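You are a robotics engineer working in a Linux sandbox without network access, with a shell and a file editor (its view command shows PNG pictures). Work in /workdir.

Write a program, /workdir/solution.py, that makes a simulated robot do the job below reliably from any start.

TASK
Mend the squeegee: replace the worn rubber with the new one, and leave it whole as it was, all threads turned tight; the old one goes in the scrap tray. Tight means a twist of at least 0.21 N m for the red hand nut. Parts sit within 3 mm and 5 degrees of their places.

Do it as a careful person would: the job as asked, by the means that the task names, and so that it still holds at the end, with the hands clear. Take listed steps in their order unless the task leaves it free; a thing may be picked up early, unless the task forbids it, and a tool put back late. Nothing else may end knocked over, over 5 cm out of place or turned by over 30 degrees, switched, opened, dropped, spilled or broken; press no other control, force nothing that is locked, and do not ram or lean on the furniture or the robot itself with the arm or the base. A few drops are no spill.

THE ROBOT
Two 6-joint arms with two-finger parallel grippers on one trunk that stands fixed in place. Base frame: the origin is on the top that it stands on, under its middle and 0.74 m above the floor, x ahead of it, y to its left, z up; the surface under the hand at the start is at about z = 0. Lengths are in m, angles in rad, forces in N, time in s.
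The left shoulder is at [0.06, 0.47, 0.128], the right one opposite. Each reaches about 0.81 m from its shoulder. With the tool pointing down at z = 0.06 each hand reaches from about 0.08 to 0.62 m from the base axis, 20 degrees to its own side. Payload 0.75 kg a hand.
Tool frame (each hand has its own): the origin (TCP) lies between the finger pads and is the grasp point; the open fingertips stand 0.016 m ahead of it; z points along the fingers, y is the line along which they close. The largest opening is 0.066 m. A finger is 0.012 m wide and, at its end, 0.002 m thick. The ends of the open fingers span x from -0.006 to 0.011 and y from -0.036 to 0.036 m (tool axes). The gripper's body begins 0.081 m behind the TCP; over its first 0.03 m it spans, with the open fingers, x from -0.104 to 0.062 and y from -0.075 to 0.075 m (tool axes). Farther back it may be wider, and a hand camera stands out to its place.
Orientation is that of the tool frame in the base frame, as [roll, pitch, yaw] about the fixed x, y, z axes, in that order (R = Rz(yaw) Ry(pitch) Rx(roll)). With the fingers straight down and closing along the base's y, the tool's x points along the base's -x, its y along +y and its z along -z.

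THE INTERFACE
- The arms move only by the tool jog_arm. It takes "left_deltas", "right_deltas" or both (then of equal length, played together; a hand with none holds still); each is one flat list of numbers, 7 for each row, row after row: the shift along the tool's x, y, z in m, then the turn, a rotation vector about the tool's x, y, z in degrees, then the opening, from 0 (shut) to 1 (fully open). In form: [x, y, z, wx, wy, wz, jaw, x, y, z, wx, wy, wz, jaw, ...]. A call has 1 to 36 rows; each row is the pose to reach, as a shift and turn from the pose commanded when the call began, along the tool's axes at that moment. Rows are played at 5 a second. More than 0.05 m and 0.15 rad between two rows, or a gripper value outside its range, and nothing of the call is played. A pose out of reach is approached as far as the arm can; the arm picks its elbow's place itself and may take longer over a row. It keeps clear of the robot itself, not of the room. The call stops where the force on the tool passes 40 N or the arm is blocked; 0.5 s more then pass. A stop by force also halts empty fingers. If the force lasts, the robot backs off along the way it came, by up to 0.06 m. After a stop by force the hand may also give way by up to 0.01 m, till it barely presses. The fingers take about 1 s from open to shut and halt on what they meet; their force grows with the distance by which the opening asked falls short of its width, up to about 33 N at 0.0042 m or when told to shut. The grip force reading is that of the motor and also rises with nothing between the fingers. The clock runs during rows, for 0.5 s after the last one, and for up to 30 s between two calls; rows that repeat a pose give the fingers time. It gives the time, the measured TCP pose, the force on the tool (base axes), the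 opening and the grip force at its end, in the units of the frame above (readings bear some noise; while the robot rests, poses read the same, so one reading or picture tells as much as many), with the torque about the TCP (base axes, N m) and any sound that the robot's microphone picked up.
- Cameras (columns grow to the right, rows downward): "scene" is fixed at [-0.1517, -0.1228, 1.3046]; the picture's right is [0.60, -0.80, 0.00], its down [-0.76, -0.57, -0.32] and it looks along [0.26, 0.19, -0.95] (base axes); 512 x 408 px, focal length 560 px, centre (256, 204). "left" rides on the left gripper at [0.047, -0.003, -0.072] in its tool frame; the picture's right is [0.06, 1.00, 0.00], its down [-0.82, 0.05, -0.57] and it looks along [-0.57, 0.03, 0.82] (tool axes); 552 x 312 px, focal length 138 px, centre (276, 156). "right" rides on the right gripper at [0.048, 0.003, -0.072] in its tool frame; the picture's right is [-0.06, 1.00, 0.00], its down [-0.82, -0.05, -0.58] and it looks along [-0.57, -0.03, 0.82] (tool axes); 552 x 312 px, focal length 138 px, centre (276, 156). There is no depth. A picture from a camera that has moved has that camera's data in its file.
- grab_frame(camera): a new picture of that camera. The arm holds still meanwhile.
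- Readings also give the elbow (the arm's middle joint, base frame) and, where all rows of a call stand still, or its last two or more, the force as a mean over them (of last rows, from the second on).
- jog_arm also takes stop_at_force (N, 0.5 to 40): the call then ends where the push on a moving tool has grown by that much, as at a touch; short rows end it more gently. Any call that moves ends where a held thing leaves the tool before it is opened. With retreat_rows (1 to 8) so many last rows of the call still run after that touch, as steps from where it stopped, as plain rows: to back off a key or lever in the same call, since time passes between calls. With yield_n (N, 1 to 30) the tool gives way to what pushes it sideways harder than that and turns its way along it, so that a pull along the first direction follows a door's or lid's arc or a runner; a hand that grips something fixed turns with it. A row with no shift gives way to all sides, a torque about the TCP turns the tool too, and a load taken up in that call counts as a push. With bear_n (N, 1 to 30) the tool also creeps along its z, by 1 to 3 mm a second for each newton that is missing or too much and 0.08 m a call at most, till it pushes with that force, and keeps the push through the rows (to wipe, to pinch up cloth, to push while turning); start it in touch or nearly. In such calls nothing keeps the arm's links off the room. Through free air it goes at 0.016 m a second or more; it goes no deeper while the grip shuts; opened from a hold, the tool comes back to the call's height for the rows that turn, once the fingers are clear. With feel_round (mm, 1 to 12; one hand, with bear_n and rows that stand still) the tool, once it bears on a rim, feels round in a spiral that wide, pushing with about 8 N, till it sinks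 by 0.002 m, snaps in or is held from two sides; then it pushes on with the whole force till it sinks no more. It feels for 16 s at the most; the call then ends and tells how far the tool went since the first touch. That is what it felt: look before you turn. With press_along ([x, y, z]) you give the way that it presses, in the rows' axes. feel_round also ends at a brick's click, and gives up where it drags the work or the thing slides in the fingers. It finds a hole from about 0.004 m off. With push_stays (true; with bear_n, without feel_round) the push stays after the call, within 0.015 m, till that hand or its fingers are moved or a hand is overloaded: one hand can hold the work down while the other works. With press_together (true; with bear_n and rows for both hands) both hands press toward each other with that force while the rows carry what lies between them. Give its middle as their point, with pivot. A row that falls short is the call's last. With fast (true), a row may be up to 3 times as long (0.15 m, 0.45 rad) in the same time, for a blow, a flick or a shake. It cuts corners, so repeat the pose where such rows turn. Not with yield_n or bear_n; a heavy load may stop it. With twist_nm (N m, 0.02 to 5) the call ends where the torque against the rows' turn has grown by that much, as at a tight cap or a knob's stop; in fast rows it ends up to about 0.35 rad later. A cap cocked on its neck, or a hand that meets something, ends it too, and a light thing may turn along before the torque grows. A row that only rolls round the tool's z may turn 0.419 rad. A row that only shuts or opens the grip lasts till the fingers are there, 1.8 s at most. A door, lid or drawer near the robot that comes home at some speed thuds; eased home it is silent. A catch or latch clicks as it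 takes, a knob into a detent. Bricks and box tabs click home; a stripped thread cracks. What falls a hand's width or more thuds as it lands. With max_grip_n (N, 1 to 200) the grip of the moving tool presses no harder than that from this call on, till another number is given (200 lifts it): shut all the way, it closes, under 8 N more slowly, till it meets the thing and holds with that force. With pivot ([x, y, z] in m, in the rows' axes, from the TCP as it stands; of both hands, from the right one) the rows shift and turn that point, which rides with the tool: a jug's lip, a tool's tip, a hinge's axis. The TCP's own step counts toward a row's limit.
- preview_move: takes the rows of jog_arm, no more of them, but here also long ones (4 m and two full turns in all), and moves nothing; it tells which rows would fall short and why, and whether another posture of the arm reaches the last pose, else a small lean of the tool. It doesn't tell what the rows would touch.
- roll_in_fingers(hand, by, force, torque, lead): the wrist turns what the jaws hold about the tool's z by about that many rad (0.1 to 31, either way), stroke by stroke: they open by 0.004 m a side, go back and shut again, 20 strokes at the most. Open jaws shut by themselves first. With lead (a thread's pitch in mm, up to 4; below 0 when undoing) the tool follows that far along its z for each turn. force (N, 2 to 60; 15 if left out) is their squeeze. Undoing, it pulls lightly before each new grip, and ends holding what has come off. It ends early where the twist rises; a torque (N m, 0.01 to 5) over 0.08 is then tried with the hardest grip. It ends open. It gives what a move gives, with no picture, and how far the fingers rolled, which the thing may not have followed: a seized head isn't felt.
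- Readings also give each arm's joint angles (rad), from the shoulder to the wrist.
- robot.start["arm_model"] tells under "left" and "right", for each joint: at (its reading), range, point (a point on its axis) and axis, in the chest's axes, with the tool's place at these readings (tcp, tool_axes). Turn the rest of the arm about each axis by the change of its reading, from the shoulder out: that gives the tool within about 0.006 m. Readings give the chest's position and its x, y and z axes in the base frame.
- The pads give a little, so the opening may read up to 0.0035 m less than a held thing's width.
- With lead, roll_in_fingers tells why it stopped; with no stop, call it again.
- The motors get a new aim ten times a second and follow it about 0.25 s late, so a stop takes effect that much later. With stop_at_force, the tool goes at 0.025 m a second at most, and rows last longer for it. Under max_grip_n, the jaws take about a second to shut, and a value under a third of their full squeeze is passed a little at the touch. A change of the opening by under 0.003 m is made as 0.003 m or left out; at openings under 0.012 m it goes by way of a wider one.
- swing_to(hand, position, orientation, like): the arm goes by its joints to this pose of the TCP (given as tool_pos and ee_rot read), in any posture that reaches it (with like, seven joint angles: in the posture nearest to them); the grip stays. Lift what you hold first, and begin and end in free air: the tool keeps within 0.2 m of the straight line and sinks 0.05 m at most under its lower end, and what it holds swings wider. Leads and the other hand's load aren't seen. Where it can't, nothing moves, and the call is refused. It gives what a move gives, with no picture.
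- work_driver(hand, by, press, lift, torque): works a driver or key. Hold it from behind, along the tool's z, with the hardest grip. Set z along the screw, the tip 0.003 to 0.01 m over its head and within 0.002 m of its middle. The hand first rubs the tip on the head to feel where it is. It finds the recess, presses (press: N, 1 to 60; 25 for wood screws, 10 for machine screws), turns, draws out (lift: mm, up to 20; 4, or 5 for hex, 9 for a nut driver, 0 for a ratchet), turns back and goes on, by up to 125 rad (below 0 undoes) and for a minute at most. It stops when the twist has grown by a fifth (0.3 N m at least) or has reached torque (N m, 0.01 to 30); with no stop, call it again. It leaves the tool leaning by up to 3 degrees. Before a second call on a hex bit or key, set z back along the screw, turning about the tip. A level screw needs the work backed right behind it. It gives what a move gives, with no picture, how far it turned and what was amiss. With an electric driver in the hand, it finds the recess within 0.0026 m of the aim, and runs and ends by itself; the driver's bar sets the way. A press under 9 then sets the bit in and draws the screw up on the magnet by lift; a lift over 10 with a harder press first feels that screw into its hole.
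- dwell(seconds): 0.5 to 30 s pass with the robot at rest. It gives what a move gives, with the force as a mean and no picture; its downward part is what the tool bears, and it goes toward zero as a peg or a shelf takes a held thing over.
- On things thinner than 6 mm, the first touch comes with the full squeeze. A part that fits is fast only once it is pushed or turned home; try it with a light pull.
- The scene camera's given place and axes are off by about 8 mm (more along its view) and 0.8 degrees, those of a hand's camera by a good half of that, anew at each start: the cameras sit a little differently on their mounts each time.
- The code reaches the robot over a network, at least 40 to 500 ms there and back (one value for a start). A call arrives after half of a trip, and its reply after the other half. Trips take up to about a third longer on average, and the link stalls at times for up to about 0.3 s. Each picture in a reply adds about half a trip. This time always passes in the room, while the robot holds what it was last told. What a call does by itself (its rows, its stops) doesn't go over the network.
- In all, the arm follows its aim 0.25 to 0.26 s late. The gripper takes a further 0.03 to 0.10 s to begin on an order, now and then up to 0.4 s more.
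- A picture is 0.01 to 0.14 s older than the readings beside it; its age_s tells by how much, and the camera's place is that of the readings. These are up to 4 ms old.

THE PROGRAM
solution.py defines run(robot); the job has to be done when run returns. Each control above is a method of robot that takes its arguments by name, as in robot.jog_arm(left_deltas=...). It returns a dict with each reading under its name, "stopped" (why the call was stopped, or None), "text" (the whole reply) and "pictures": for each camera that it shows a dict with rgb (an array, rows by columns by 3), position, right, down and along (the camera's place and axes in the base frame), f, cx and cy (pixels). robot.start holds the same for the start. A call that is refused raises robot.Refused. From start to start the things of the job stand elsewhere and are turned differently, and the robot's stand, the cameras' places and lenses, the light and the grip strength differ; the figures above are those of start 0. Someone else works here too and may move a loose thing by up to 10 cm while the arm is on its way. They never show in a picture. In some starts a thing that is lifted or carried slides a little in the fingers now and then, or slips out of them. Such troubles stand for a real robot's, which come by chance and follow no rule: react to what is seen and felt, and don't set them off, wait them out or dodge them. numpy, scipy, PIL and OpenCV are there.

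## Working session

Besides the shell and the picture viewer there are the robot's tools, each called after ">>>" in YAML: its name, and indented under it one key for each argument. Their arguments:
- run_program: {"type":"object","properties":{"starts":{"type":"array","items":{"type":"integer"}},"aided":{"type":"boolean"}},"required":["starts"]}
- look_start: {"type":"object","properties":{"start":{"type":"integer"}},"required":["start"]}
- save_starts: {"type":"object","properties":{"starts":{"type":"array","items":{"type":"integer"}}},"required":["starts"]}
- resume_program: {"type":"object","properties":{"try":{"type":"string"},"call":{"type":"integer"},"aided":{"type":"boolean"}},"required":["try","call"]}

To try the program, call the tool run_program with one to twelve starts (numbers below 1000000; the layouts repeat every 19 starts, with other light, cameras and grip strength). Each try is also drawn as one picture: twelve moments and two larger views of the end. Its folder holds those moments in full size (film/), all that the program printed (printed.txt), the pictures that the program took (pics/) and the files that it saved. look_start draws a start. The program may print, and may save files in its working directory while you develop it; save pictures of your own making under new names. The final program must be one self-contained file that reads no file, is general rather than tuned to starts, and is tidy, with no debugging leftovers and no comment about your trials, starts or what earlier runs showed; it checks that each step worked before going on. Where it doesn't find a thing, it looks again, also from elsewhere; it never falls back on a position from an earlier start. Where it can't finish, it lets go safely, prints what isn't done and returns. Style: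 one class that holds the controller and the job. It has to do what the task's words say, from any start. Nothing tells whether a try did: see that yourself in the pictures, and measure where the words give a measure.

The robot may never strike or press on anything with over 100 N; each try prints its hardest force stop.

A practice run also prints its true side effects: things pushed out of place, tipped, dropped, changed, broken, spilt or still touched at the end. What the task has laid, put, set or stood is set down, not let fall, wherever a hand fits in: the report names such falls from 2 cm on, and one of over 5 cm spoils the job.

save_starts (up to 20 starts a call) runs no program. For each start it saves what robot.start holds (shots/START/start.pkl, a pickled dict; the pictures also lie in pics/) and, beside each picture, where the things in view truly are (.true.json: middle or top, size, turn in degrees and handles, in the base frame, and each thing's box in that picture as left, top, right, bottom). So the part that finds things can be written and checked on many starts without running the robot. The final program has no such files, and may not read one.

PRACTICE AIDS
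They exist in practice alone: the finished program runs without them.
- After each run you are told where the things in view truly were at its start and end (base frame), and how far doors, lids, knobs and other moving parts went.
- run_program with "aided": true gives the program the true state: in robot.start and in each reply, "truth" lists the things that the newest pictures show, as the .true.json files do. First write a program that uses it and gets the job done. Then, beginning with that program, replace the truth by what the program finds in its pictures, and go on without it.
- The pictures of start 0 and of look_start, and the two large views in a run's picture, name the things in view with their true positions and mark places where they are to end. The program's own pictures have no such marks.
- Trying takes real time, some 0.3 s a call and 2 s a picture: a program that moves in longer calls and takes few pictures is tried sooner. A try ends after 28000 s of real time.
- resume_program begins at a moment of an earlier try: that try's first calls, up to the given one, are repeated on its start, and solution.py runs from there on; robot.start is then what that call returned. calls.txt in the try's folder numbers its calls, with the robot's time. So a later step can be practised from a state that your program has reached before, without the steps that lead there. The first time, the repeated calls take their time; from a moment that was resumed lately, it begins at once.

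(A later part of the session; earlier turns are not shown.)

View /workdir/tmp/s0.png

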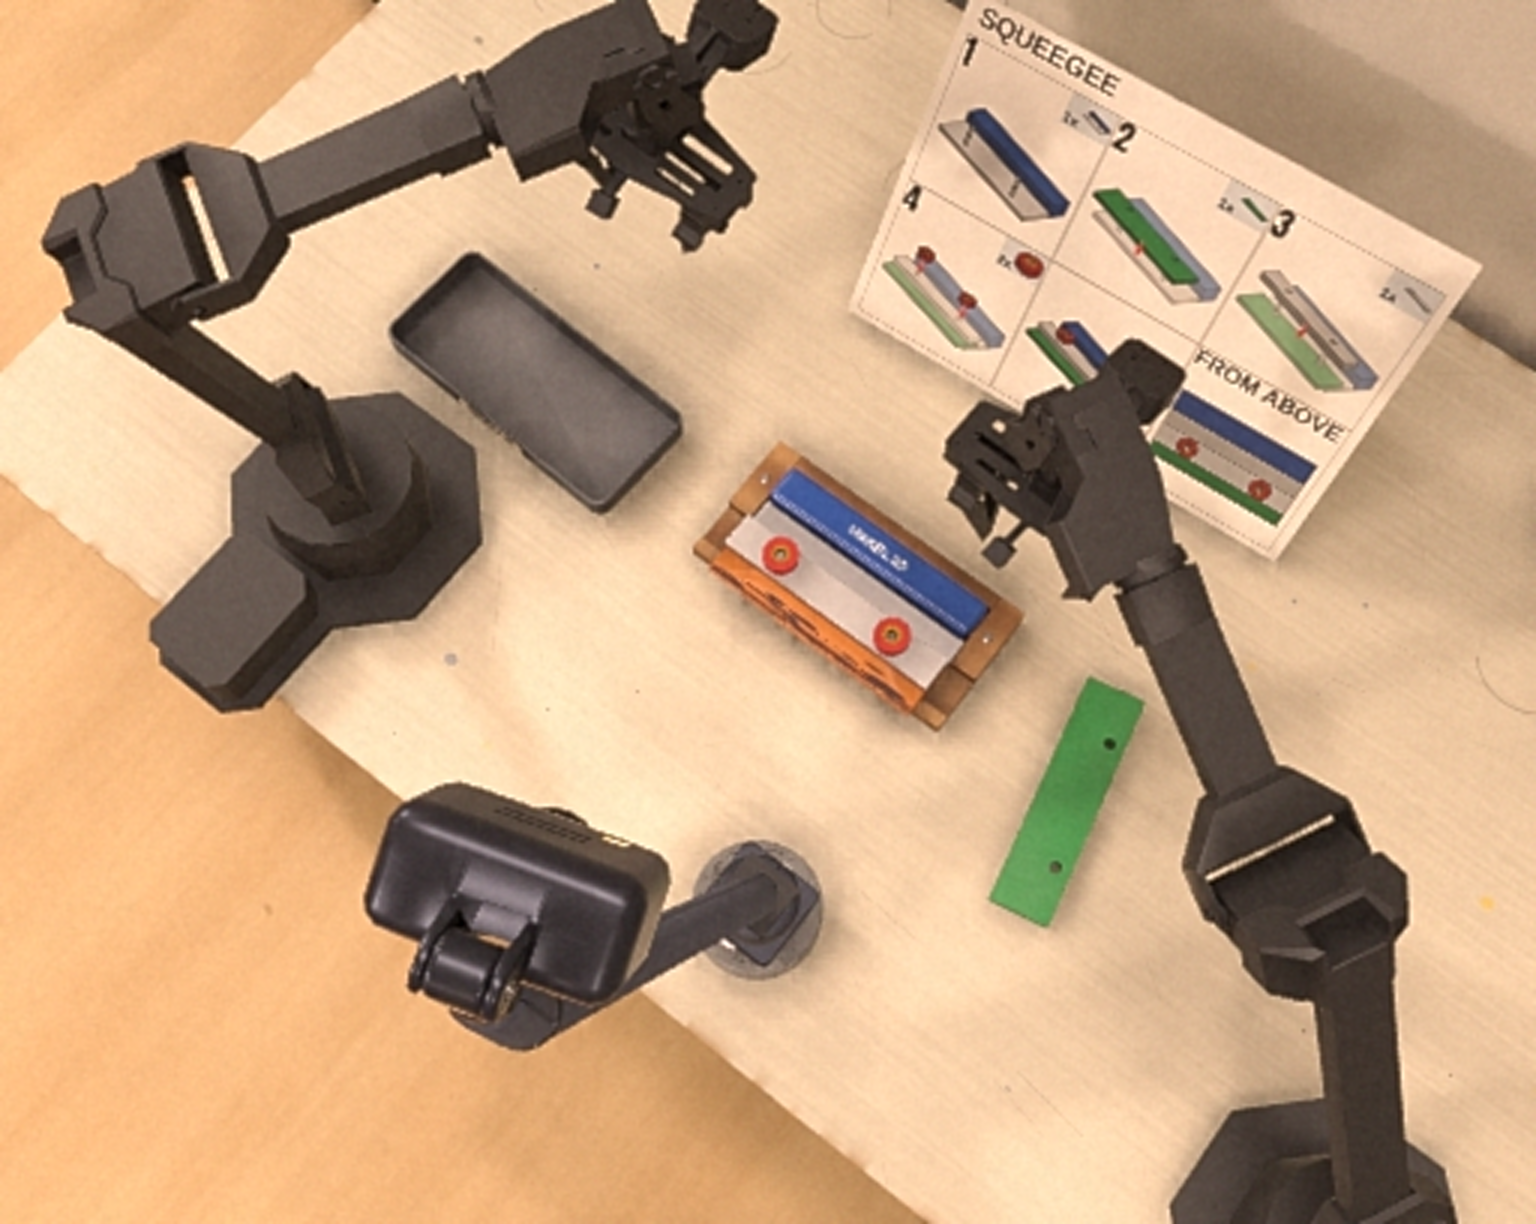

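View /workdir/tmp/m0.png

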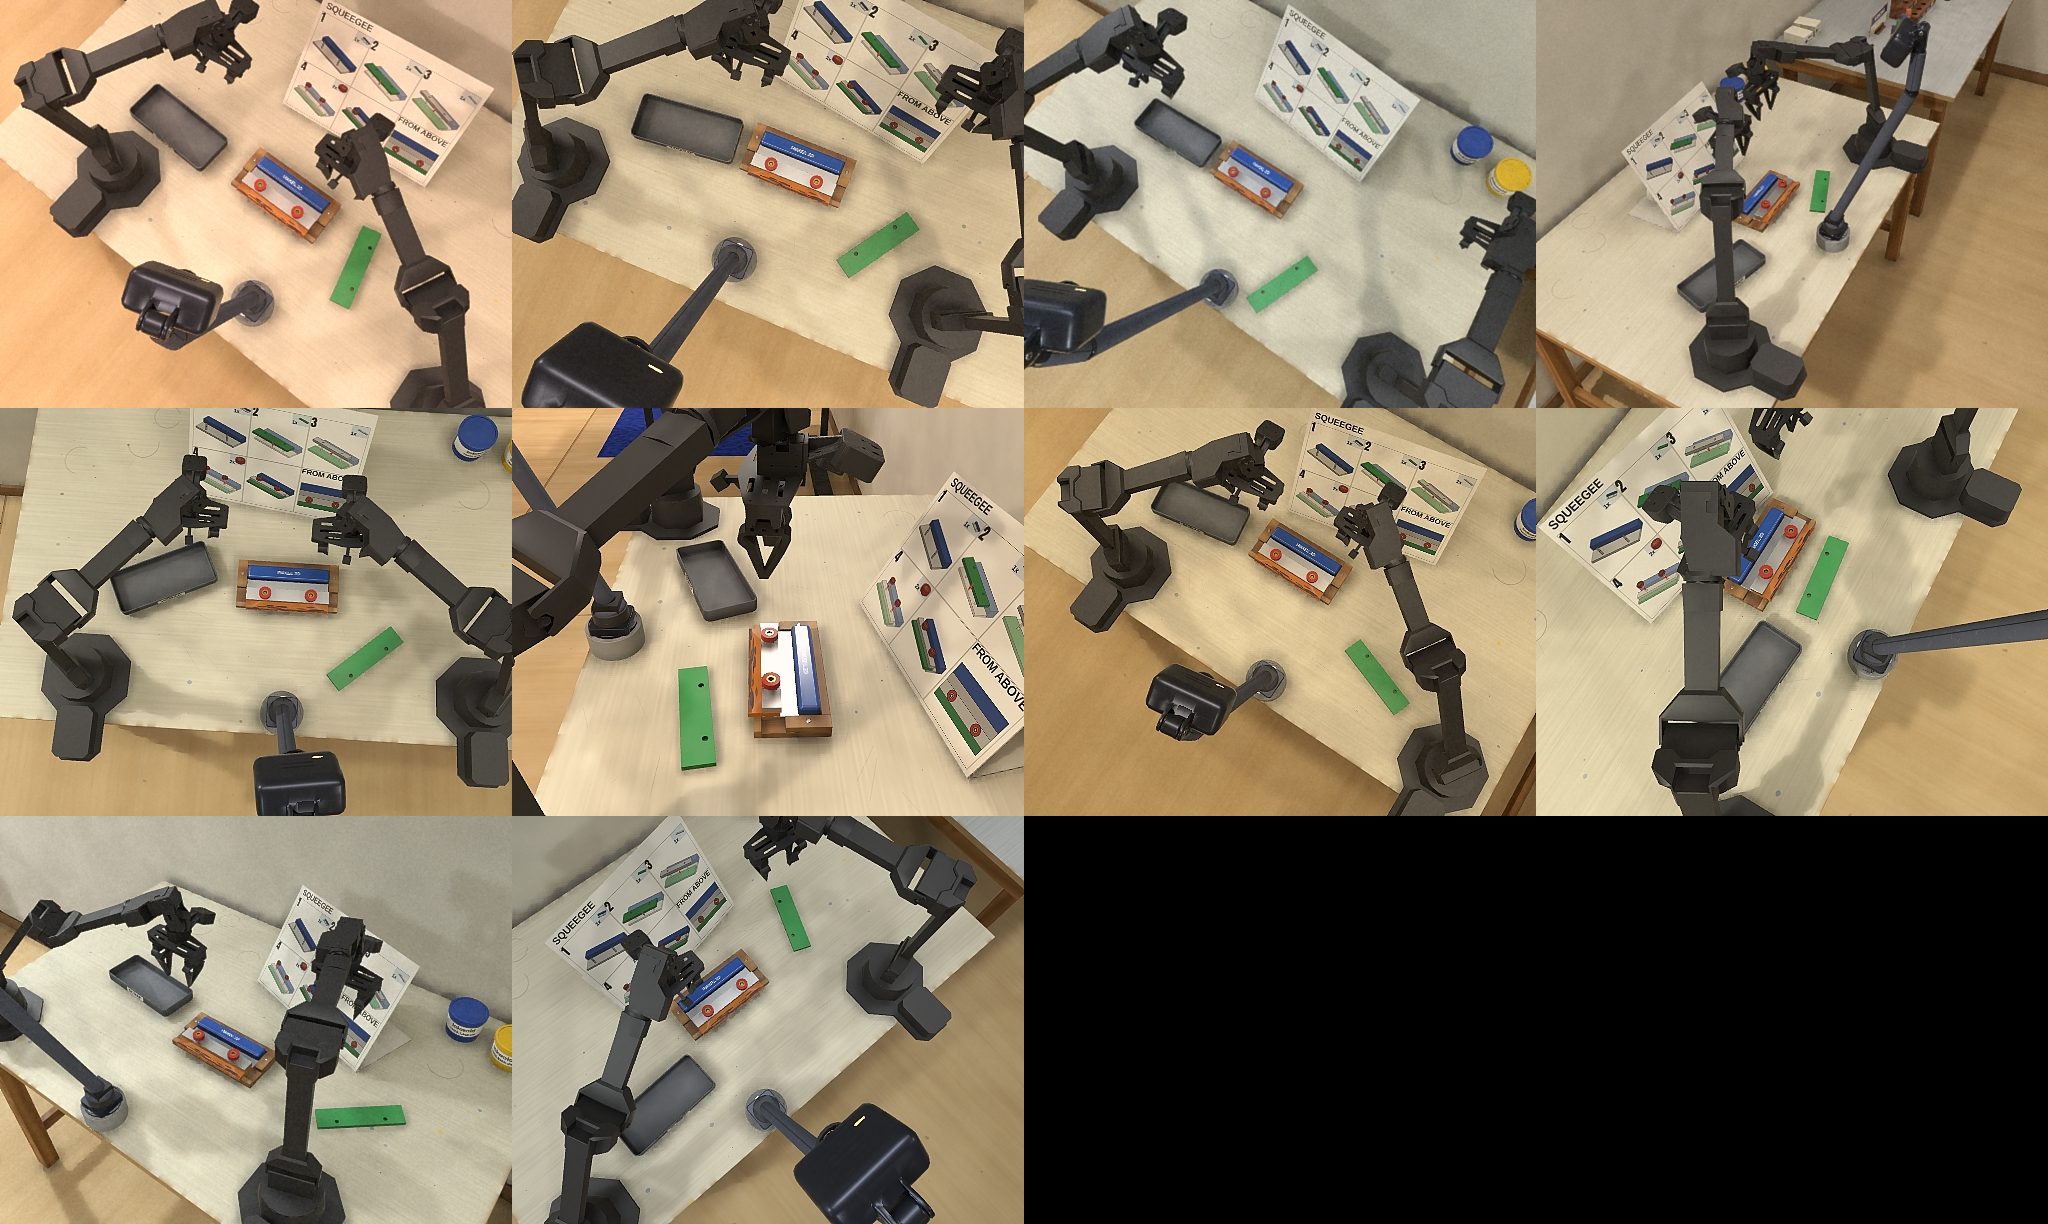

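View /workdir/tmp/m1.png

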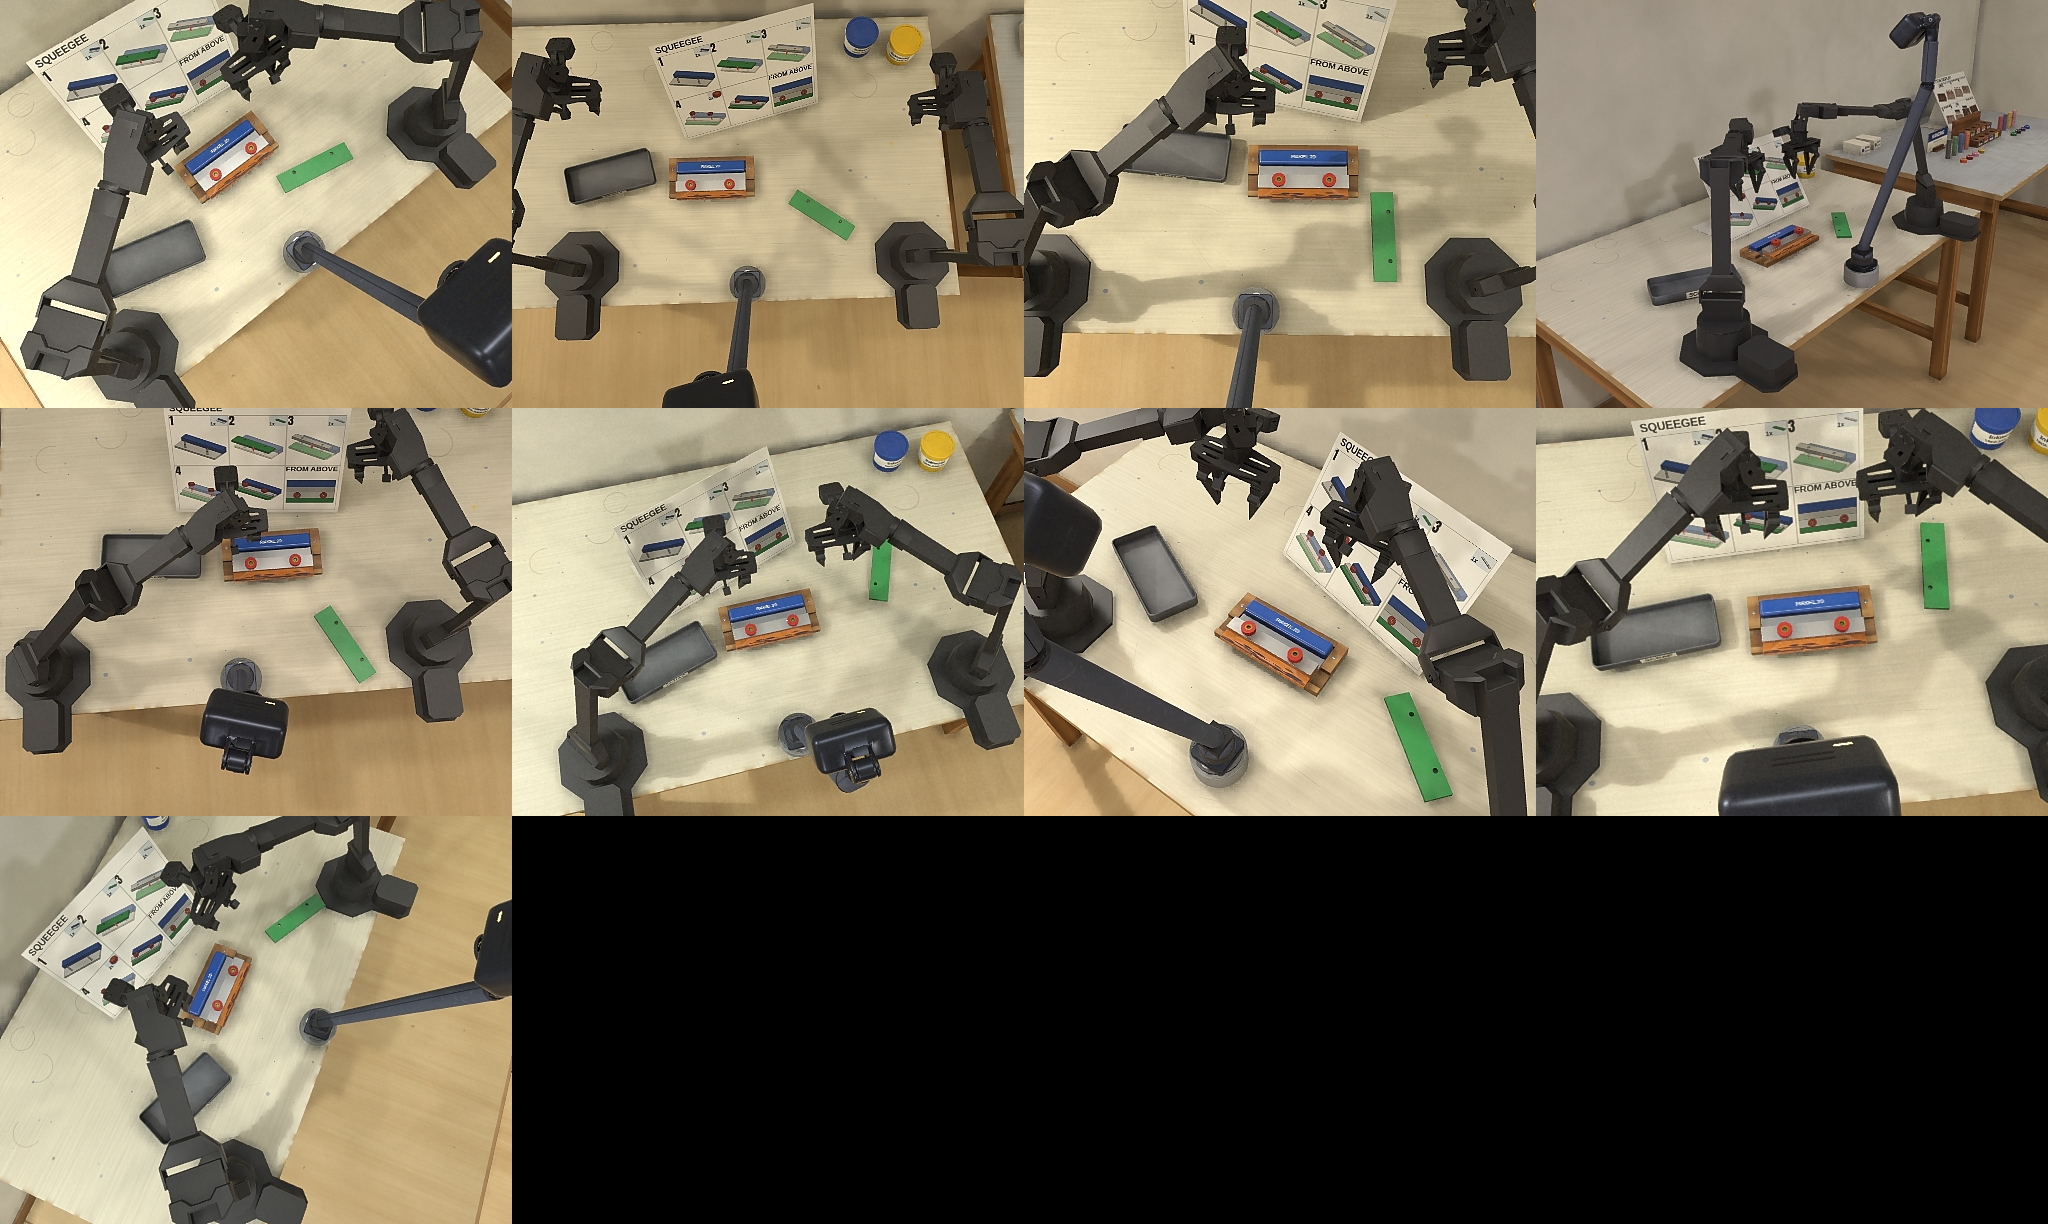

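```bash
cd /workdir; python3 -c "
import json,pickle
for s in range(19):
    d=json.load(open(f'shots/{s}/pics/000_scene.true.json'))
    st=pickle.load(open(f'shots/{s}/start.pkl','rb'))
    P=st['pictures']
    print('---',s, st['left_tool_pos'], st['right_tool_pos'], P['scene']['position'], P['scene']['f'], P['left']['f'],P['right']['f'], st['chest position'], st['arm_model']['left']['point'][0])
    for t in sorted(d['things'],key=lambda t:t['name']):
        if 'centre' in t and t['name'] not in ('worn rubber','clamp bar','red hand nut') or s<2: print('  ',t['name'],t.get('centre'),t['size'],t['yaw'])
"; cat shots/0/pics/000_right.true.json
```

```text
--- 0 [0.315, 0.3393, 0.2649] [0.2874, -0.0126, 0.2225] [-0.1517 -0.1228  1.3046] 560.5 138.3 138.3 [-0.0001, 0.0, 0.1278] [0.06, 0.47, -0.048]
   clamp bar [0.23, 0.1, 0.035] [0.2, 0.03, 0.012] -90.0
   leaflet [0.571, 0.057, 0.133] [0.42, 0.193, 0.265] -86.0
   new rubber [0.221, -0.138, 0.005] [0.2, 0.05, 0.009] -168.0
   red hand nut [0.23, 0.155, 0.049] [0.03, 0.03, 0.016] -90.0
   red hand nut [0.23, 0.045, 0.049] [0.03, 0.03, 0.016] -90.0
   scrap tray None [0.24, 0.1] -93.0
   scrap tray [0.238, 0.424, 0.015] [0.25, 0.11, 0.03] -93.0
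   squeegee handle [0.26, 0.1, 0.032] [0.2, 0.09, 0.04] -90.0
   worn rubber [0.218, 0.1, 0.025] [0.2, 0.05, 0.009] -90.0
--- 1 [0.3402, 0.0932, 0.2239] [0.3945, -0.3025, 0.2556] [ 0.014  -0.0869  1.0174] 444.5 138.3 138.3 [0.0, -0.0, 0.1279] [0.06, 0.47, -0.048]
   blue ink tub [0.68, -0.51, 0.04] [0.098, 0.098, 0.079] -78.0
   clamp bar [0.23, -0.05, 0.035] [0.2, 0.03, 0.012] -90.0
   leaflet [0.508, -0.135, 0.133] [0.42, 0.193, 0.265] -100.0
   new rubber [0.157, -0.292, 0.005] [0.2, 0.05, 0.009] -34.0
   red hand nut [0.23, 0.005, 0.049] [0.03, 0.03, 0.016] -90.0
   red hand nut [0.23, -0.105, 0.049] [0.03, 0.03, 0.016] -90.0
   scrap tray None [0.24, 0.1] -84.0
   scrap tray [0.243, 0.225, 0.015] [0.25, 0.11, 0.03] -84.0
   squeegee handle [0.26, -0.05, 0.032] [0.2, 0.09, 0.04] -90.0
   worn rubber [0.218, -0.05, 0.025] [0.2, 0.05, 0.009] -90.0
--- 2 [0.2741, 0.3175, 0.3346] [0.3946, -0.4695, 0.2022] [-0.0163 -0.1943  1.1094] 412.4 138.3 138.3 [-0.0, 0.0, 0.128] [0.06, 0.47, -0.048]
   blue ink tub [0.73, -0.36, 0.04] [0.098, 0.098, 0.079] -78.0
   new rubber [0.106, -0.129, 0.005] [0.2, 0.05, 0.009] -21.0
   scrap tray [0.299, 0.376, 0.015] [0.25, 0.11, 0.03] -89.0
   squeegee handle [0.31, 0.1, 0.032] [0.2, 0.09, 0.04] -90.0
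   yellow ink tub [0.7, -0.49, 0.04] [0.098, 0.098, 0.079] -110.0
--- 3 [0.2793, 0.0749, 0.2679] [0.3208, -0.1466, 0.2751] [-0.4307  1.0805  1.2446] 560.5 138.3 138.3 [-0.0, 0.0001, 0.128] [0.06, 0.47, -0.048]
   leaflet [0.532, -0.008, 0.133] [0.42, 0.193, 0.265] -87.0
   new rubber [0.13, -0.181, 0.005] [0.2, 0.05, 0.009] 111.0
   scrap tray [0.212, 0.279, 0.015] [0.25, 0.11, 0.03] -104.0
   squeegee handle [0.26, -0.05, 0.032] [0.2, 0.09, 0.04] -90.0
--- 4 [0.3569, 0.2181, 0.2249] [0.3351, -0.1054, 0.2237] [-0.0803  0.0565  1.3473] 560.5 138.3 138.3 [0.0, -0.0001, 0.1281] [0.06, 0.47, -0.048]
   leaflet [0.613, 0.049, 0.133] [0.42, 0.193, 0.265] -99.0
   new rubber [0.144, -0.197, 0.005] [0.2, 0.05, 0.009] 130.0
   scrap tray [0.313, 0.307, 0.015] [0.25, 0.11, 0.03] -65.0
   squeegee handle [0.31, 0.0, 0.032] [0.2, 0.09, 0.04] -90.0
--- 5 [0.2869, 0.0253, 0.2231] [0.2813, -0.2155, 0.3237] [ 0.2685 -0.7273  0.6358] 514.5 138.3 138.3 [0.0001, 0.0001, 0.128] [0.06, 0.47, -0.048]
   leaflet [0.6, -0.079, 0.133] [0.42, 0.193, 0.265] -78.0
   new rubber [0.16, -0.177, 0.005] [0.2, 0.05, 0.009] -82.0
   scrap tray [0.168, 0.184, 0.015] [0.25, 0.11, 0.03] -70.0
   squeegee handle [0.31, -0.1, 0.032] [0.2, 0.09, 0.04] -90.0
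--- 6 [0.2784, 0.2198, 0.3171] [0.3496, -0.0407, 0.2226] [-0.1011 -0.1252  1.3932] 553.1 138.3 138.3 [0.0, 0.0001, 0.1279] [0.06, 0.47, -0.048]
   leaflet [0.55, 0.021, 0.133] [0.42, 0.193, 0.265] -79.0
   new rubber [0.162, -0.225, 0.005] [0.2, 0.05, 0.009] -111.0
   scrap tray [0.285, 0.401, 0.015] [0.25, 0.11, 0.03] -81.0
   squeegee handle [0.31, 0.1, 0.032] [0.2, 0.09, 0.04] -90.0
--- 7 [0.2856, 0.0424, 0.259] [0.3436, -0.2372, 0.2253] [0.048  0.2371 0.9186] 437.1 138.3 138.3 [-0.0, -0.0001, 0.1279] [0.06, 0.47, -0.048]
   leaflet [0.511, -0.057, 0.133] [0.42, 0.193, 0.265] -100.0
   new rubber [0.174, -0.112, 0.005] [0.2, 0.05, 0.009] -84.0
   scrap tray [0.198, 0.174, 0.015] [0.25, 0.11, 0.03] -95.0
   squeegee handle [0.31, -0.1, 0.032] [0.2, 0.09, 0.04] -90.0
--- 8 [0.288, 0.0003, 0.2234] [0.4079, -0.3598, 0.2254] [-0.4118 -0.7423  1.0689] 560.5 138.3 138.3 [0.0, 0.0, 0.1279] [0.06, 0.47, -0.048]
   blue ink tub [0.73, -0.56, 0.04] [0.098, 0.098, 0.079] -78.0
   leaflet [0.601, -0.238, 0.133] [0.42, 0.193, 0.265] -109.0
   new rubber [0.331, -0.478, 0.005] [0.2, 0.05, 0.009] 129.0
   scrap tray [0.376, 0.221, 0.015] [0.25, 0.11, 0.03] -96.0
   squeegee handle [0.31, -0.1, 0.032] [0.2, 0.09, 0.04] -90.0
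--- 9 [0.2879, 0.0025, 0.2227] [0.383, -0.3517, 0.2556] [-0.0363  0.0493  1.0819] 425.4 138.3 138.3 [-0.0001, 0.0001, 0.1279] [0.06, 0.47, -0.048]
   leaflet [0.539, -0.075, 0.133] [0.42, 0.193, 0.265] -77.0
   new rubber [0.361, -0.394, 0.005] [0.2, 0.05, 0.009] -21.0
   scrap tray [0.173, 0.181, 0.015] [0.25, 0.11, 0.03] -87.0
   squeegee handle [0.31, -0.1, 0.032] [0.2, 0.09, 0.04] -90.0
--- 10 [0.3209, 0.1477, 0.2456] [0.3336, -0.1134, 0.2242] [0.0208 0.1329 1.0072] 402.3 138.3 138.3 [-0.0, 0.0, 0.128] [0.06, 0.47, -0.048]
   leaflet [0.573, 0.03, 0.133] [0.42, 0.193, 0.265] -94.0
   new rubber [0.151, -0.163, 0.005] [0.2, 0.05, 0.009] -101.0
   scrap tray [0.217, 0.304, 0.015] [0.25, 0.11, 0.03] -105.0
   squeegee handle [0.31, 0.0, 0.032] [0.2, 0.09, 0.04] -90.0
--- 11 [0.4254, 0.3775, 0.2477] [0.3948, -0.4697, 0.2027] [ 0.0276 -0.0524  1.1327] 387.3 138.3 138.3 [0.0002, 0.0, 0.1279] [0.06, 0.47, -0.048]
   blue ink tub [0.73, -0.36, 0.04] [0.098, 0.098, 0.079] -78.0
   leaflet [0.578, 0.0, 0.133] [0.42, 0.193, 0.265] -75.0
   new rubber [0.191, -0.219, 0.005] [0.2, 0.05, 0.009] -125.0
   scrap tray [0.322, 0.396, 0.015] [0.25, 0.11, 0.03] -76.0
   squeegee handle [0.31, 0.1, 0.032] [0.2, 0.09, 0.04] -90.0
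   yellow ink tub [0.7, -0.49, 0.04] [0.098, 0.098, 0.079] -110.0
--- 12 [0.3502, 0.0416, 0.2231] [0.4192, -0.3621, 0.248] [ 0.027  -0.0529  1.01  ] 451.7 138.3 138.3 [0.0, -0.0002, 0.1279] [0.06, 0.47, -0.048]
   blue ink tub [0.73, -0.56, 0.04] [0.098, 0.098, 0.079] -78.0
   leaflet [0.571, -0.05, 0.133] [0.42, 0.193, 0.265] -102.0
   new rubber [0.164, -0.279, 0.005] [0.2, 0.05, 0.009] -180.0
   scrap tray [0.35, 0.194, 0.015] [0.25, 0.11, 0.03] -96.0
   squeegee handle [0.31, -0.1, 0.032] [0.2, 0.09, 0.04] -90.0
--- 13 [0.3288, 0.1296, 0.2247] [0.3291, -0.1251, 0.2241] [-0.7929  1.1874  0.8163] 560.5 138.3 138.3 [0.0001, 0.0002, 0.128] [0.06, 0.47, -0.048]
   leaflet [0.558, -0.124, 0.133] [0.42, 0.193, 0.265] -89.0
   new rubber [0.265, -0.263, 0.005] [0.2, 0.05, 0.009] -47.0
   scrap tray [0.325, 0.341, 0.015] [0.25, 0.11, 0.03] -117.0
   squeegee handle [0.31, 0.0, 0.032] [0.2, 0.09, 0.04] -90.0
--- 14 [0.2877, 0.0012, 0.2228] [0.395, -0.3286, 0.2491] [-0.1364 -0.0248  1.3765] 560.5 138.3 138.3 [0.0001, -0.0, 0.128] [0.06, 0.47, -0.048]
   leaflet [0.529, -0.081, 0.133] [0.42, 0.193, 0.265] -94.0
   new rubber [0.069, -0.261, 0.005] [0.2, 0.05, 0.009] -152.0
   scrap tray [0.329, 0.204, 0.015] [0.25, 0.11, 0.03] -95.0
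   squeegee handle [0.31, -0.1, 0.032] [0.2, 0.09, 0.04] -90.0
--- 15 [0.3364, 0.1051, 0.2236] [0.3196, -0.1506, 0.2738] [-0.2069  0.1314  1.3733] 560.5 138.3 138.3 [0.0001, -0.0, 0.128] [0.06, 0.47, -0.048]
   leaflet [0.538, 0.103, 0.133] [0.42, 0.193, 0.265] -70.0
   new rubber [0.394, -0.336, 0.005] [0.2, 0.05, 0.009] -22.0
   scrap tray [0.257, 0.283, 0.015] [0.25, 0.11, 0.03] -72.0
   squeegee handle [0.31, 0.0, 0.032] [0.2, 0.09, 0.04] -90.0
--- 16 [0.306, 0.1781, 0.2824] [0.3486, -0.049, 0.2225] [-0.234  -0.2766  0.9153] 532.2 138.3 138.3 [-0.0001, 0.0001, 0.1281] [0.06, 0.47, -0.048]
   leaflet [0.503, -0.042, 0.133] [0.42, 0.193, 0.265] -106.0
   new rubber [0.223, -0.274, 0.005] [0.2, 0.05, 0.009] -132.0
   scrap tray [0.253, 0.386, 0.015] [0.25, 0.11, 0.03] -116.0
   squeegee handle [0.26, 0.05, 0.032] [0.2, 0.09, 0.04] -90.0
--- 17 [0.3489, 0.0505, 0.2233] [0.3612, -0.2087, 0.2252] [-0.1378  0.0063  1.0333] 542.9 138.3 138.3 [-0.0001, 0.0001, 0.128] [0.06, 0.47, -0.048]
   leaflet [0.528, 0.029, 0.133] [0.42, 0.193, 0.265] -88.0
   new rubber [0.36, -0.32, 0.005] [0.2, 0.05, 0.009] -8.0
   scrap tray [0.266, 0.261, 0.015] [0.25, 0.11, 0.03] -84.0
   squeegee handle [0.26, -0.05, 0.032] [0.2, 0.09, 0.04] -90.0
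--- 18 [0.3114, 0.1676, 0.2495] [0.3316, -0.1174, 0.2241] [0.0729 0.2528 1.0484] 369.7 138.3 138.3 [-0.0, 0.0, 0.1279] [0.06, 0.47, -0.048]
   leaflet [0.588, -0.031, 0.133] [0.42, 0.193, 0.265] -105.0
   new rubber [0.18, -0.298, 0.005] [0.2, 0.05, 0.009] -119.0
   scrap tray [0.262, 0.316, 0.015] [0.25, 0.11, 0.03] -112.0
   squeegee handle [0.31, 0.0, 0.032] [0.2, 0.09, 0.04] -90.0
{"time_s": 0.0, "things": [{"name": "new rubber", "centre": [0.221, -0.138, 0.005], "size": [0.2, 0.05, 0.009], "yaw": -168.0, "tilt": 0, "foot_top_z": [0.0, 0.009], "box": [161, 0, 246, 119]}, {"name": "clamp bar", "centre": [0.23, 0.1, 0.035], "size": [0.2, 0.03, 0.012], "yaw": -90.0, "tilt": 0, "foot_top_z": [0.029, 0.041], "box": [290, 21, 450, 67]}, {"name": "red hand nut", "centre": [0.23, 0.155, 0.049], "size": [0.03, 0.03, 0.016], "yaw": -90.0, "tilt": 0, "foot_top_z": [0.041, 0.057], "box": [398, 22, 431, 54]}, {"name": "red hand nut", "centre": [0.23, 0.045, 0.049], "size": [0.03, 0.03, 0.016], "yaw": -90.0, "tilt": 0, "foot_top_z": [0.041, 0.057], "box": [313, 34, 338, 63]}, {"name": "worn rubber", "centre": [0.218, 0.1, 0.025], "size": [0.2, 0.05, 0.009], "yaw": -90.0, "tilt": 0, "foot_top_z": [0.02, 0.029], "box": [290, 0, 450, 56]}, {"name": "scrap tray", "top": [0.238, 0.424, 0.004], "size": [0.24, 0.1], "yaw": -93.0}, {"name": "squeegee handle", "centre": [0.26, 0.1, 0.032], "size": [0.2, 0.09, 0.04], "yaw": -90.0, "tilt": 0, "foot_top_z": [0.012, 0.052], "box": [290, 35, 424, 106]}, {"name": "scrap tray", "centre": [0.238, 0.424, 0.015], "size": [0.25, 0.11, 0.03], "yaw": -93.0, "tilt": 0, "foot_top_z": [0.0, 0.03], "box": [470, 0, 552, 77]}, {"name": "leaflet", "centre": [0.571, 0.057, 0.133], "size": [0.42, 0.193, 0.265], "yaw": -86.0, "tilt": 0, "foot_top_z": [0.0, 0.265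], "box": [224, 168, 461, 312]}]}
```

```bash
cd /workdir; cat > solution.py <<'EOF'
import numpy as np, pickle, os, time
from scipy.spatial.transform import Rotation as Rot

def down(yaw, lean=0.0):
    return (Rot.from_euler('z', yaw, degrees=True) * Rot.from_matrix(np.diag([-1., 1, -1])) * Rot.from_euler('y', lean, degrees=True)).as_matrix()

class C:
    def __init__(s, robot):
        s.r = robot; s.last = robot.start; s.jaw = {'left': 1, 'right': 1}; s.log = []
    def pose(s, h):
        return np.array(s.last[h + '_tool_pos']), Rot.from_euler('xyz', s.last[h + '_ee_rot']).as_matrix()
    def move(s, h, p, R, step=0.03, **kw):
        p0, R0 = s.pose(h)
        d = R0.T @ (np.array(p) - p0); w = Rot.from_matrix(R0.T @ R).as_rotvec()
        n = int(max(1, np.ceil(np.linalg.norm(d) / step), np.ceil(np.linalg.norm(w) / 0.14)))
        rows = []
        for i in list(range(1, n + 1)) + [n]:
            rows += list(d * i / n) + list(np.degrees(w) * i / n) + [s.jaw[h]]
        s.last = s.r.jog_arm(**{h + '_deltas': [float(x) for x in rows]}, **kw)
        q, Q = s.pose(h)
        print('move', h, np.round(p, 4), 'err', np.round((q - p) * 1000, 1), np.round(Rot.from_matrix(Q @ R.T).as_rotvec(degrees=True), 1), s.last['stopped'], s.last[h + '_ft_force'], list(s.last.get('pictures', {})))
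    def shot(s, cam):
        r = s.r.grab_frame(camera=cam)
        s.log.append({k: v for k, v in r.items()})
        return r

def run(robot):
    print(os.getcwd(), os.listdir('.'), [m for m in dir(robot) if not m.startswith('_')])
    c = C(robot)
    print(robot.start.keys())
    c.move('right', [0.3, -0.3, 0.25], down(0))
    print(c.last['text']); print(c.last.keys())
    c.move('left', [0.23, 0.1, 0.2], down(0))
    r = c.shot('left'); print(r['text'], r.keys())
    c.move('left', [0.23, 0.1, 0.12], down(0)); c.shot('left')
    c.move('left', [0.23, 0.155, 0.09], down(0)); c.shot('left')
    c.move('left', [0.23, 0.1, 0.12], down(-90)); c.shot('left')
    c.move('left', [0.23, 0.1, 0.085], down(-90)); c.shot('left')
    c.move('left', [0.23, 0.155, 0.085], down(-90)); c.shot('left')
    c.jaw['left'] = 0.5
    c.move('left', [0.23, 0.155, 0.085], down(-90)); c.shot('left')
    c.jaw['left'] = 0.0
    c.move('left', [0.23, 0.155, 0.085], down(-90)); c.shot('left')
    c.move('left', [0.3, 0.15, 0.25], down(0)); 
    c.move('left', [0.4, 0.08, 0.22], down(0, 30)); c.shot('left')
    c.move('right', [0.22, -0.14, 0.06], down(12)); c.shot('right')
    c.shot('scene')
    pickle.dump(c.log, open('log.pkl', 'wb'))
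EOF
```

```text
(no output)
```

>>> run_program:
  starts: [0]
  aided: true

```text
start 0: the program ran to its end; ended at 30 s after 23 calls; force stops 0; side effects: none; picture: runs/002_start0/film.png
truly, at the start (base frame, m): new rubber middle [0.221, -0.138, 0.005], turned -168.0 degrees; clamp bar middle [0.23, 0.1, 0.035], turned -90.0 degrees; red hand nut middle [0.23, 0.155, 0.049], turned -90.0 degrees; red hand nut middle [0.23, 0.045, 0.049], turned -90.0 degrees; worn rubber middle [0.218, 0.1, 0.025], turned -90.0 degrees; scrap tray top [0.238, 0.424, 0.004], turned -93.0 degrees; squeegee handle middle [0.26, 0.1, 0.032], turned -90.0 degrees; scrap tray middle [0.238, 0.424, 0.015], turned -93.0 degrees; leaflet middle [0.571, 0.057, 0.133], turned -86.0 degrees
truly, at the end (base frame, m): new rubber middle [0.221, -0.138, 0.005], turned -168.0 degrees; clamp bar middle [0.23, 0.1, 0.035], turned -90.0 degrees; red hand nut middle [0.23, 0.155, 0.049], turned -90.0 degrees; red hand nut middle [0.23, 0.045, 0.049], turned -90.0 degrees; worn rubber middle [0.218, 0.1, 0.025], turned -90.0 degrees; scrap tray top [0.238, 0.424, 0.004], turned -93.0 degrees; squeegee handle middle [0.26, 0.1, 0.032], turned -90.0 degrees; leaflet middle [0.571, 0.057, 0.133], turned -86.0 degrees; scrap tray middle [0.238, 0.424, 0.015], turned -93.0 degrees
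orce', 'right_moment', 'right_width', 'right_grasp_force', 'right_joint angles', 'right_elbow', 'chest position', 'chest axes', 'truth', 'pictures', 'arm_model'])
move right [ 0.3  -0.3   0.25] err [0.1 1.8 0. ] [ 0.5 -0.  -0. ] None [6.2, 5.3, 4.1] []
t: 2.9
left_tool_pos: [0.315, 0.3392, 0.2649]
left_ee_rot: [3.133, -0.014, 3.138]
left_ft_force: [-0.3, 0.5, 0.4]
left_moment: [0.09, 0.11, -0.03]
left_width: 0.0659
left_grasp_force: 0.2
left_joint angles: [0.475, -0.223, 0.0, 1.691, 0.0, 1.691, 0.469]
left_elbow: [0.052, 0.4741, 0.4341]
right_tool_pos: [0.3001, -0.2982, 0.25]
right_ee_rot: [3.133, 0.0, -3.142]
right_ft_force: [6.2, 5.3, 4.1]
right_moment: [-0.02, -0.11, -0.12]
right_width: 0.0659
right_grasp_force: 0.2
right_joint angles: [0.616, -0.213, 0.0, 1.73, 0.007, 1.62, 0.616]
right_elbow: [0.0561, -0.4732, 0.434]
right joints allow a turn about the tool's z of: [2.443, -3.665]
chest position: [-0.0001, 0.0, 0.1278]
chest axes: [[1.0, 0.0, 0.0], [0.0, 1.0, 0.0], [0.0, 0.0, 1.0]]
dict_keys(['stopped', 'text', 't', 'left_tool_pos', 'left_ee_rot', 'left_ft_force', 'left_moment', 'left_width', 'left_grasp_force', 'left_joint angles', 'left_elbow', 'right_tool_pos', 'right_ee_rot', 'right_ft_force', 'right_moment', 'right_width', 'right_grasp_force', 'right_joint angles', 'right_elbow', "right joints allow a turn about the tool's z of", 'chest position', 'chest axes', 'truth', 'pictures'])
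move left [0.23 0.1  0.2 ] err [ 0.6  2.3 -1.9] [ 0.8  0.2 -0.1] None [-3.7, 9.1, -3.7] []
taken dict_keys(['stopped', 'text', 'taken', 'truth', 'pictures'])
move left [0.23 0.1  0.12] err [ 3.  -3.3  4.1] [-0.8 -0.6  0.1] None [1.0, -1.1, 3.4] []
move left [0.23  0.155 0.09 ] err [-2.5 -0.4 -6.1] [ 0.9  0.5 -0.1] None [3.6, -9.8, -1.2] []
move left [0.23 0.1  0.12] err [1.2 5.  2.8] [-0.2 -0.2  0.8] None [-3.5, 9.5, -1.8] []
move left [0.23  0.1   0.085] err [ 1.8 -3.5  4.1] [-0.5 -0.4 -0.2] None [1.0, -0.3, 3.2] []
move left [0.23  0.155 0.085] err [-3.5 -2.3 -6. ] [ 0.8  0.2 -0.3] None [3.0, -8.7, -1.0] []
move left [0.23  0.155 0.085] err [ 0.6  0.5 -0.2] [ 0.1  0.1 -0.2] None [2.1, -7.8, -1.8] []
move left [0.23  0.155 0.085] err [1.  0.4 0.2] [-0.2 -0.  -0.1] None [4.8, -8.4, 0.1] []
move left [0.3  0.15 0.25] err [-3.8  3.6  2. ] [-0.5  0.1 -0.6] None [-6.2, 8.0, -6.6] []
move left [0.4  0.08 0.22] err [-29.9  23.6  10.3] [-0.3 -9.4  0.2] None [-13.2, 11.8, -7.0] []
move right [ 0.22 -0.14  0.06] err [ 1.6 -4.2  0.4] [-0.3 -0.3 -0.2] None [-3.2, -9.2, -0.4] []
```

```bash
cd /workdir; ls -R runs/002_start0 | head -70; head -c 1500 runs/002_start0/printed.txt; cat runs/002_start0/calls.txt | cut -c1-200 | head; cat > montage.py <<'EOF'
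import cv2, numpy as np, sys
def mont(files, out, cols=2, sc=1.0):
    ims=[cv2.imread(f) if isinstance(f,str) else f for f in files]
    ims=[cv2.resize(i,None,fx=sc,fy=sc,interpolation=cv2.INTER_CUBIC if sc>=1 else cv2.INTER_AREA) for i in ims]
    h=max(i.shape[0] for i in ims); w=max(i.shape[1] for i in ims)
    rows=(len(ims)+cols-1)//cols
    M=np.zeros((rows*h,cols*w,3),np.uint8)
    for k,i in enumerate(ims):
        r,c=divmod(k,cols); M[r*h:r*h+i.shape[0],c*w:c*w+i.shape[1]]=i
        if isinstance(files[k],str): cv2.putText(M,files[k].split('/')[-1][:-4],(c*w+3,r*h+i.shape[0]-5),0,0.45,(255,0,255),1)
    cv2.imwrite(out,M)
if __name__=='__main__':
    mont(sys.argv[4:],sys.argv[1],int(sys.argv[2]),float(sys.argv[3]))
EOF
python3 montage.py tmp/a.png 2 1.7 $(ls runs/002_start0/pics/*left.png | head -9| tail -8)
```

```text
runs/002_start0:
calls.txt
film
film.png
log.pkl
pics
printed.txt
solution.py

runs/002_start0/film:
00_0s.png
01_6s.png
02_6s.png
03_13s.png
04_19s.png
05_19s.png
06_24s.png
07_24s.png
08_29s.png
09_30s.png
10_30s.png
11_30s.png

runs/002_start0/pics:
000_left.json
000_left.png
000_right.json
000_right.png
000_scene.json
000_scene.png
004_left.json
004_left.png
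006_left.json
006_left.png
008_left.json
008_left.png
011_left.json
011_left.png
013_left.json
013_left.png
015_left.json
015_left.png
018_left.json
018_left.png
020_left.json
020_left.png
024_left.json
024_left.png
026_right.json
026_right.png
028_scene.json
028_scene.png
/workdir/runs/002_start0 ['.link', 'solution.py', 'printed.txt', 'pics'] ['Refused', 'start']
dict_keys(['stopped', 'text', 't', 'left_tool_pos', 'left_ee_rot', 'left_ft_force', 'left_moment', 'left_width', 'left_grasp_force', 'left_joint angles', 'left_elbow', 'right_tool_pos', 'right_ee_rot', 'right_ft_force', 'right_moment', 'right_width', 'right_grasp_force', 'right_joint angles', 'right_elbow', 'chest position', 'chest axes', 'truth', 'pictures', 'arm_model'])
move right [ 0.3  -0.3   0.25] err [0.1 1.8 0. ] [ 0.5 -0.  -0. ] None [6.2, 5.3, 4.1] []
t: 2.9
left_tool_pos: [0.315, 0.3392, 0.2649]
left_ee_rot: [3.133, -0.014, 3.138]
left_ft_force: [-0.3, 0.5, 0.4]
left_moment: [0.09, 0.11, -0.03]
left_width: 0.0659
left_grasp_force: 0.2
left_joint angles: [0.475, -0.223, 0.0, 1.691, 0.0, 1.691, 0.469]
left_elbow: [0.052, 0.4741, 0.4341]
right_tool_pos: [0.3001, -0.2982, 0.25]
right_ee_rot: [3.133, 0.0, -3.142]
right_ft_force: [6.2, 5.3, 4.1]
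right_moment: [-0.02, -0.11, -0.12]
right_width: 0.0659
right_grasp_force: 0.2
right_joint angles: [0.616, -0.213, 0.0, 1.73, 0.007, 1.62, 0.616]
right_elbow: [0.0561, -0.4732, 0.434]
right joints allow a turn about the tool's z of: [2.443, -3.665]
chest position: [-0.0001, 0.0, 0.1278]
chest axes: [[1.0, 0.0, 0.0], [0.0, 1.0, 0.0], [0.0, 0.0, 1.0]]
dict_keys(['stopped', 'text', 't', 'left_tool_pos', 'left_ee_rot', 'left_ft_force', 'left_moment', 'left_width', 'left_grasp_force', 'left_joint angles', 'left_elbow', 'right_tool_pos', 'righ1 2.9 s jog_arm
2 5.7 s jog_arm
3 5.9 s grab_frame
4 7.7 s jog_arm
5 7.9 s grab_frame
6 9.7 s jog_arm
7 9.9 s grab_frame
8 13.5 s jog_arm
9 13.7 s grab_frame
10 15.3 s jog_arm
```

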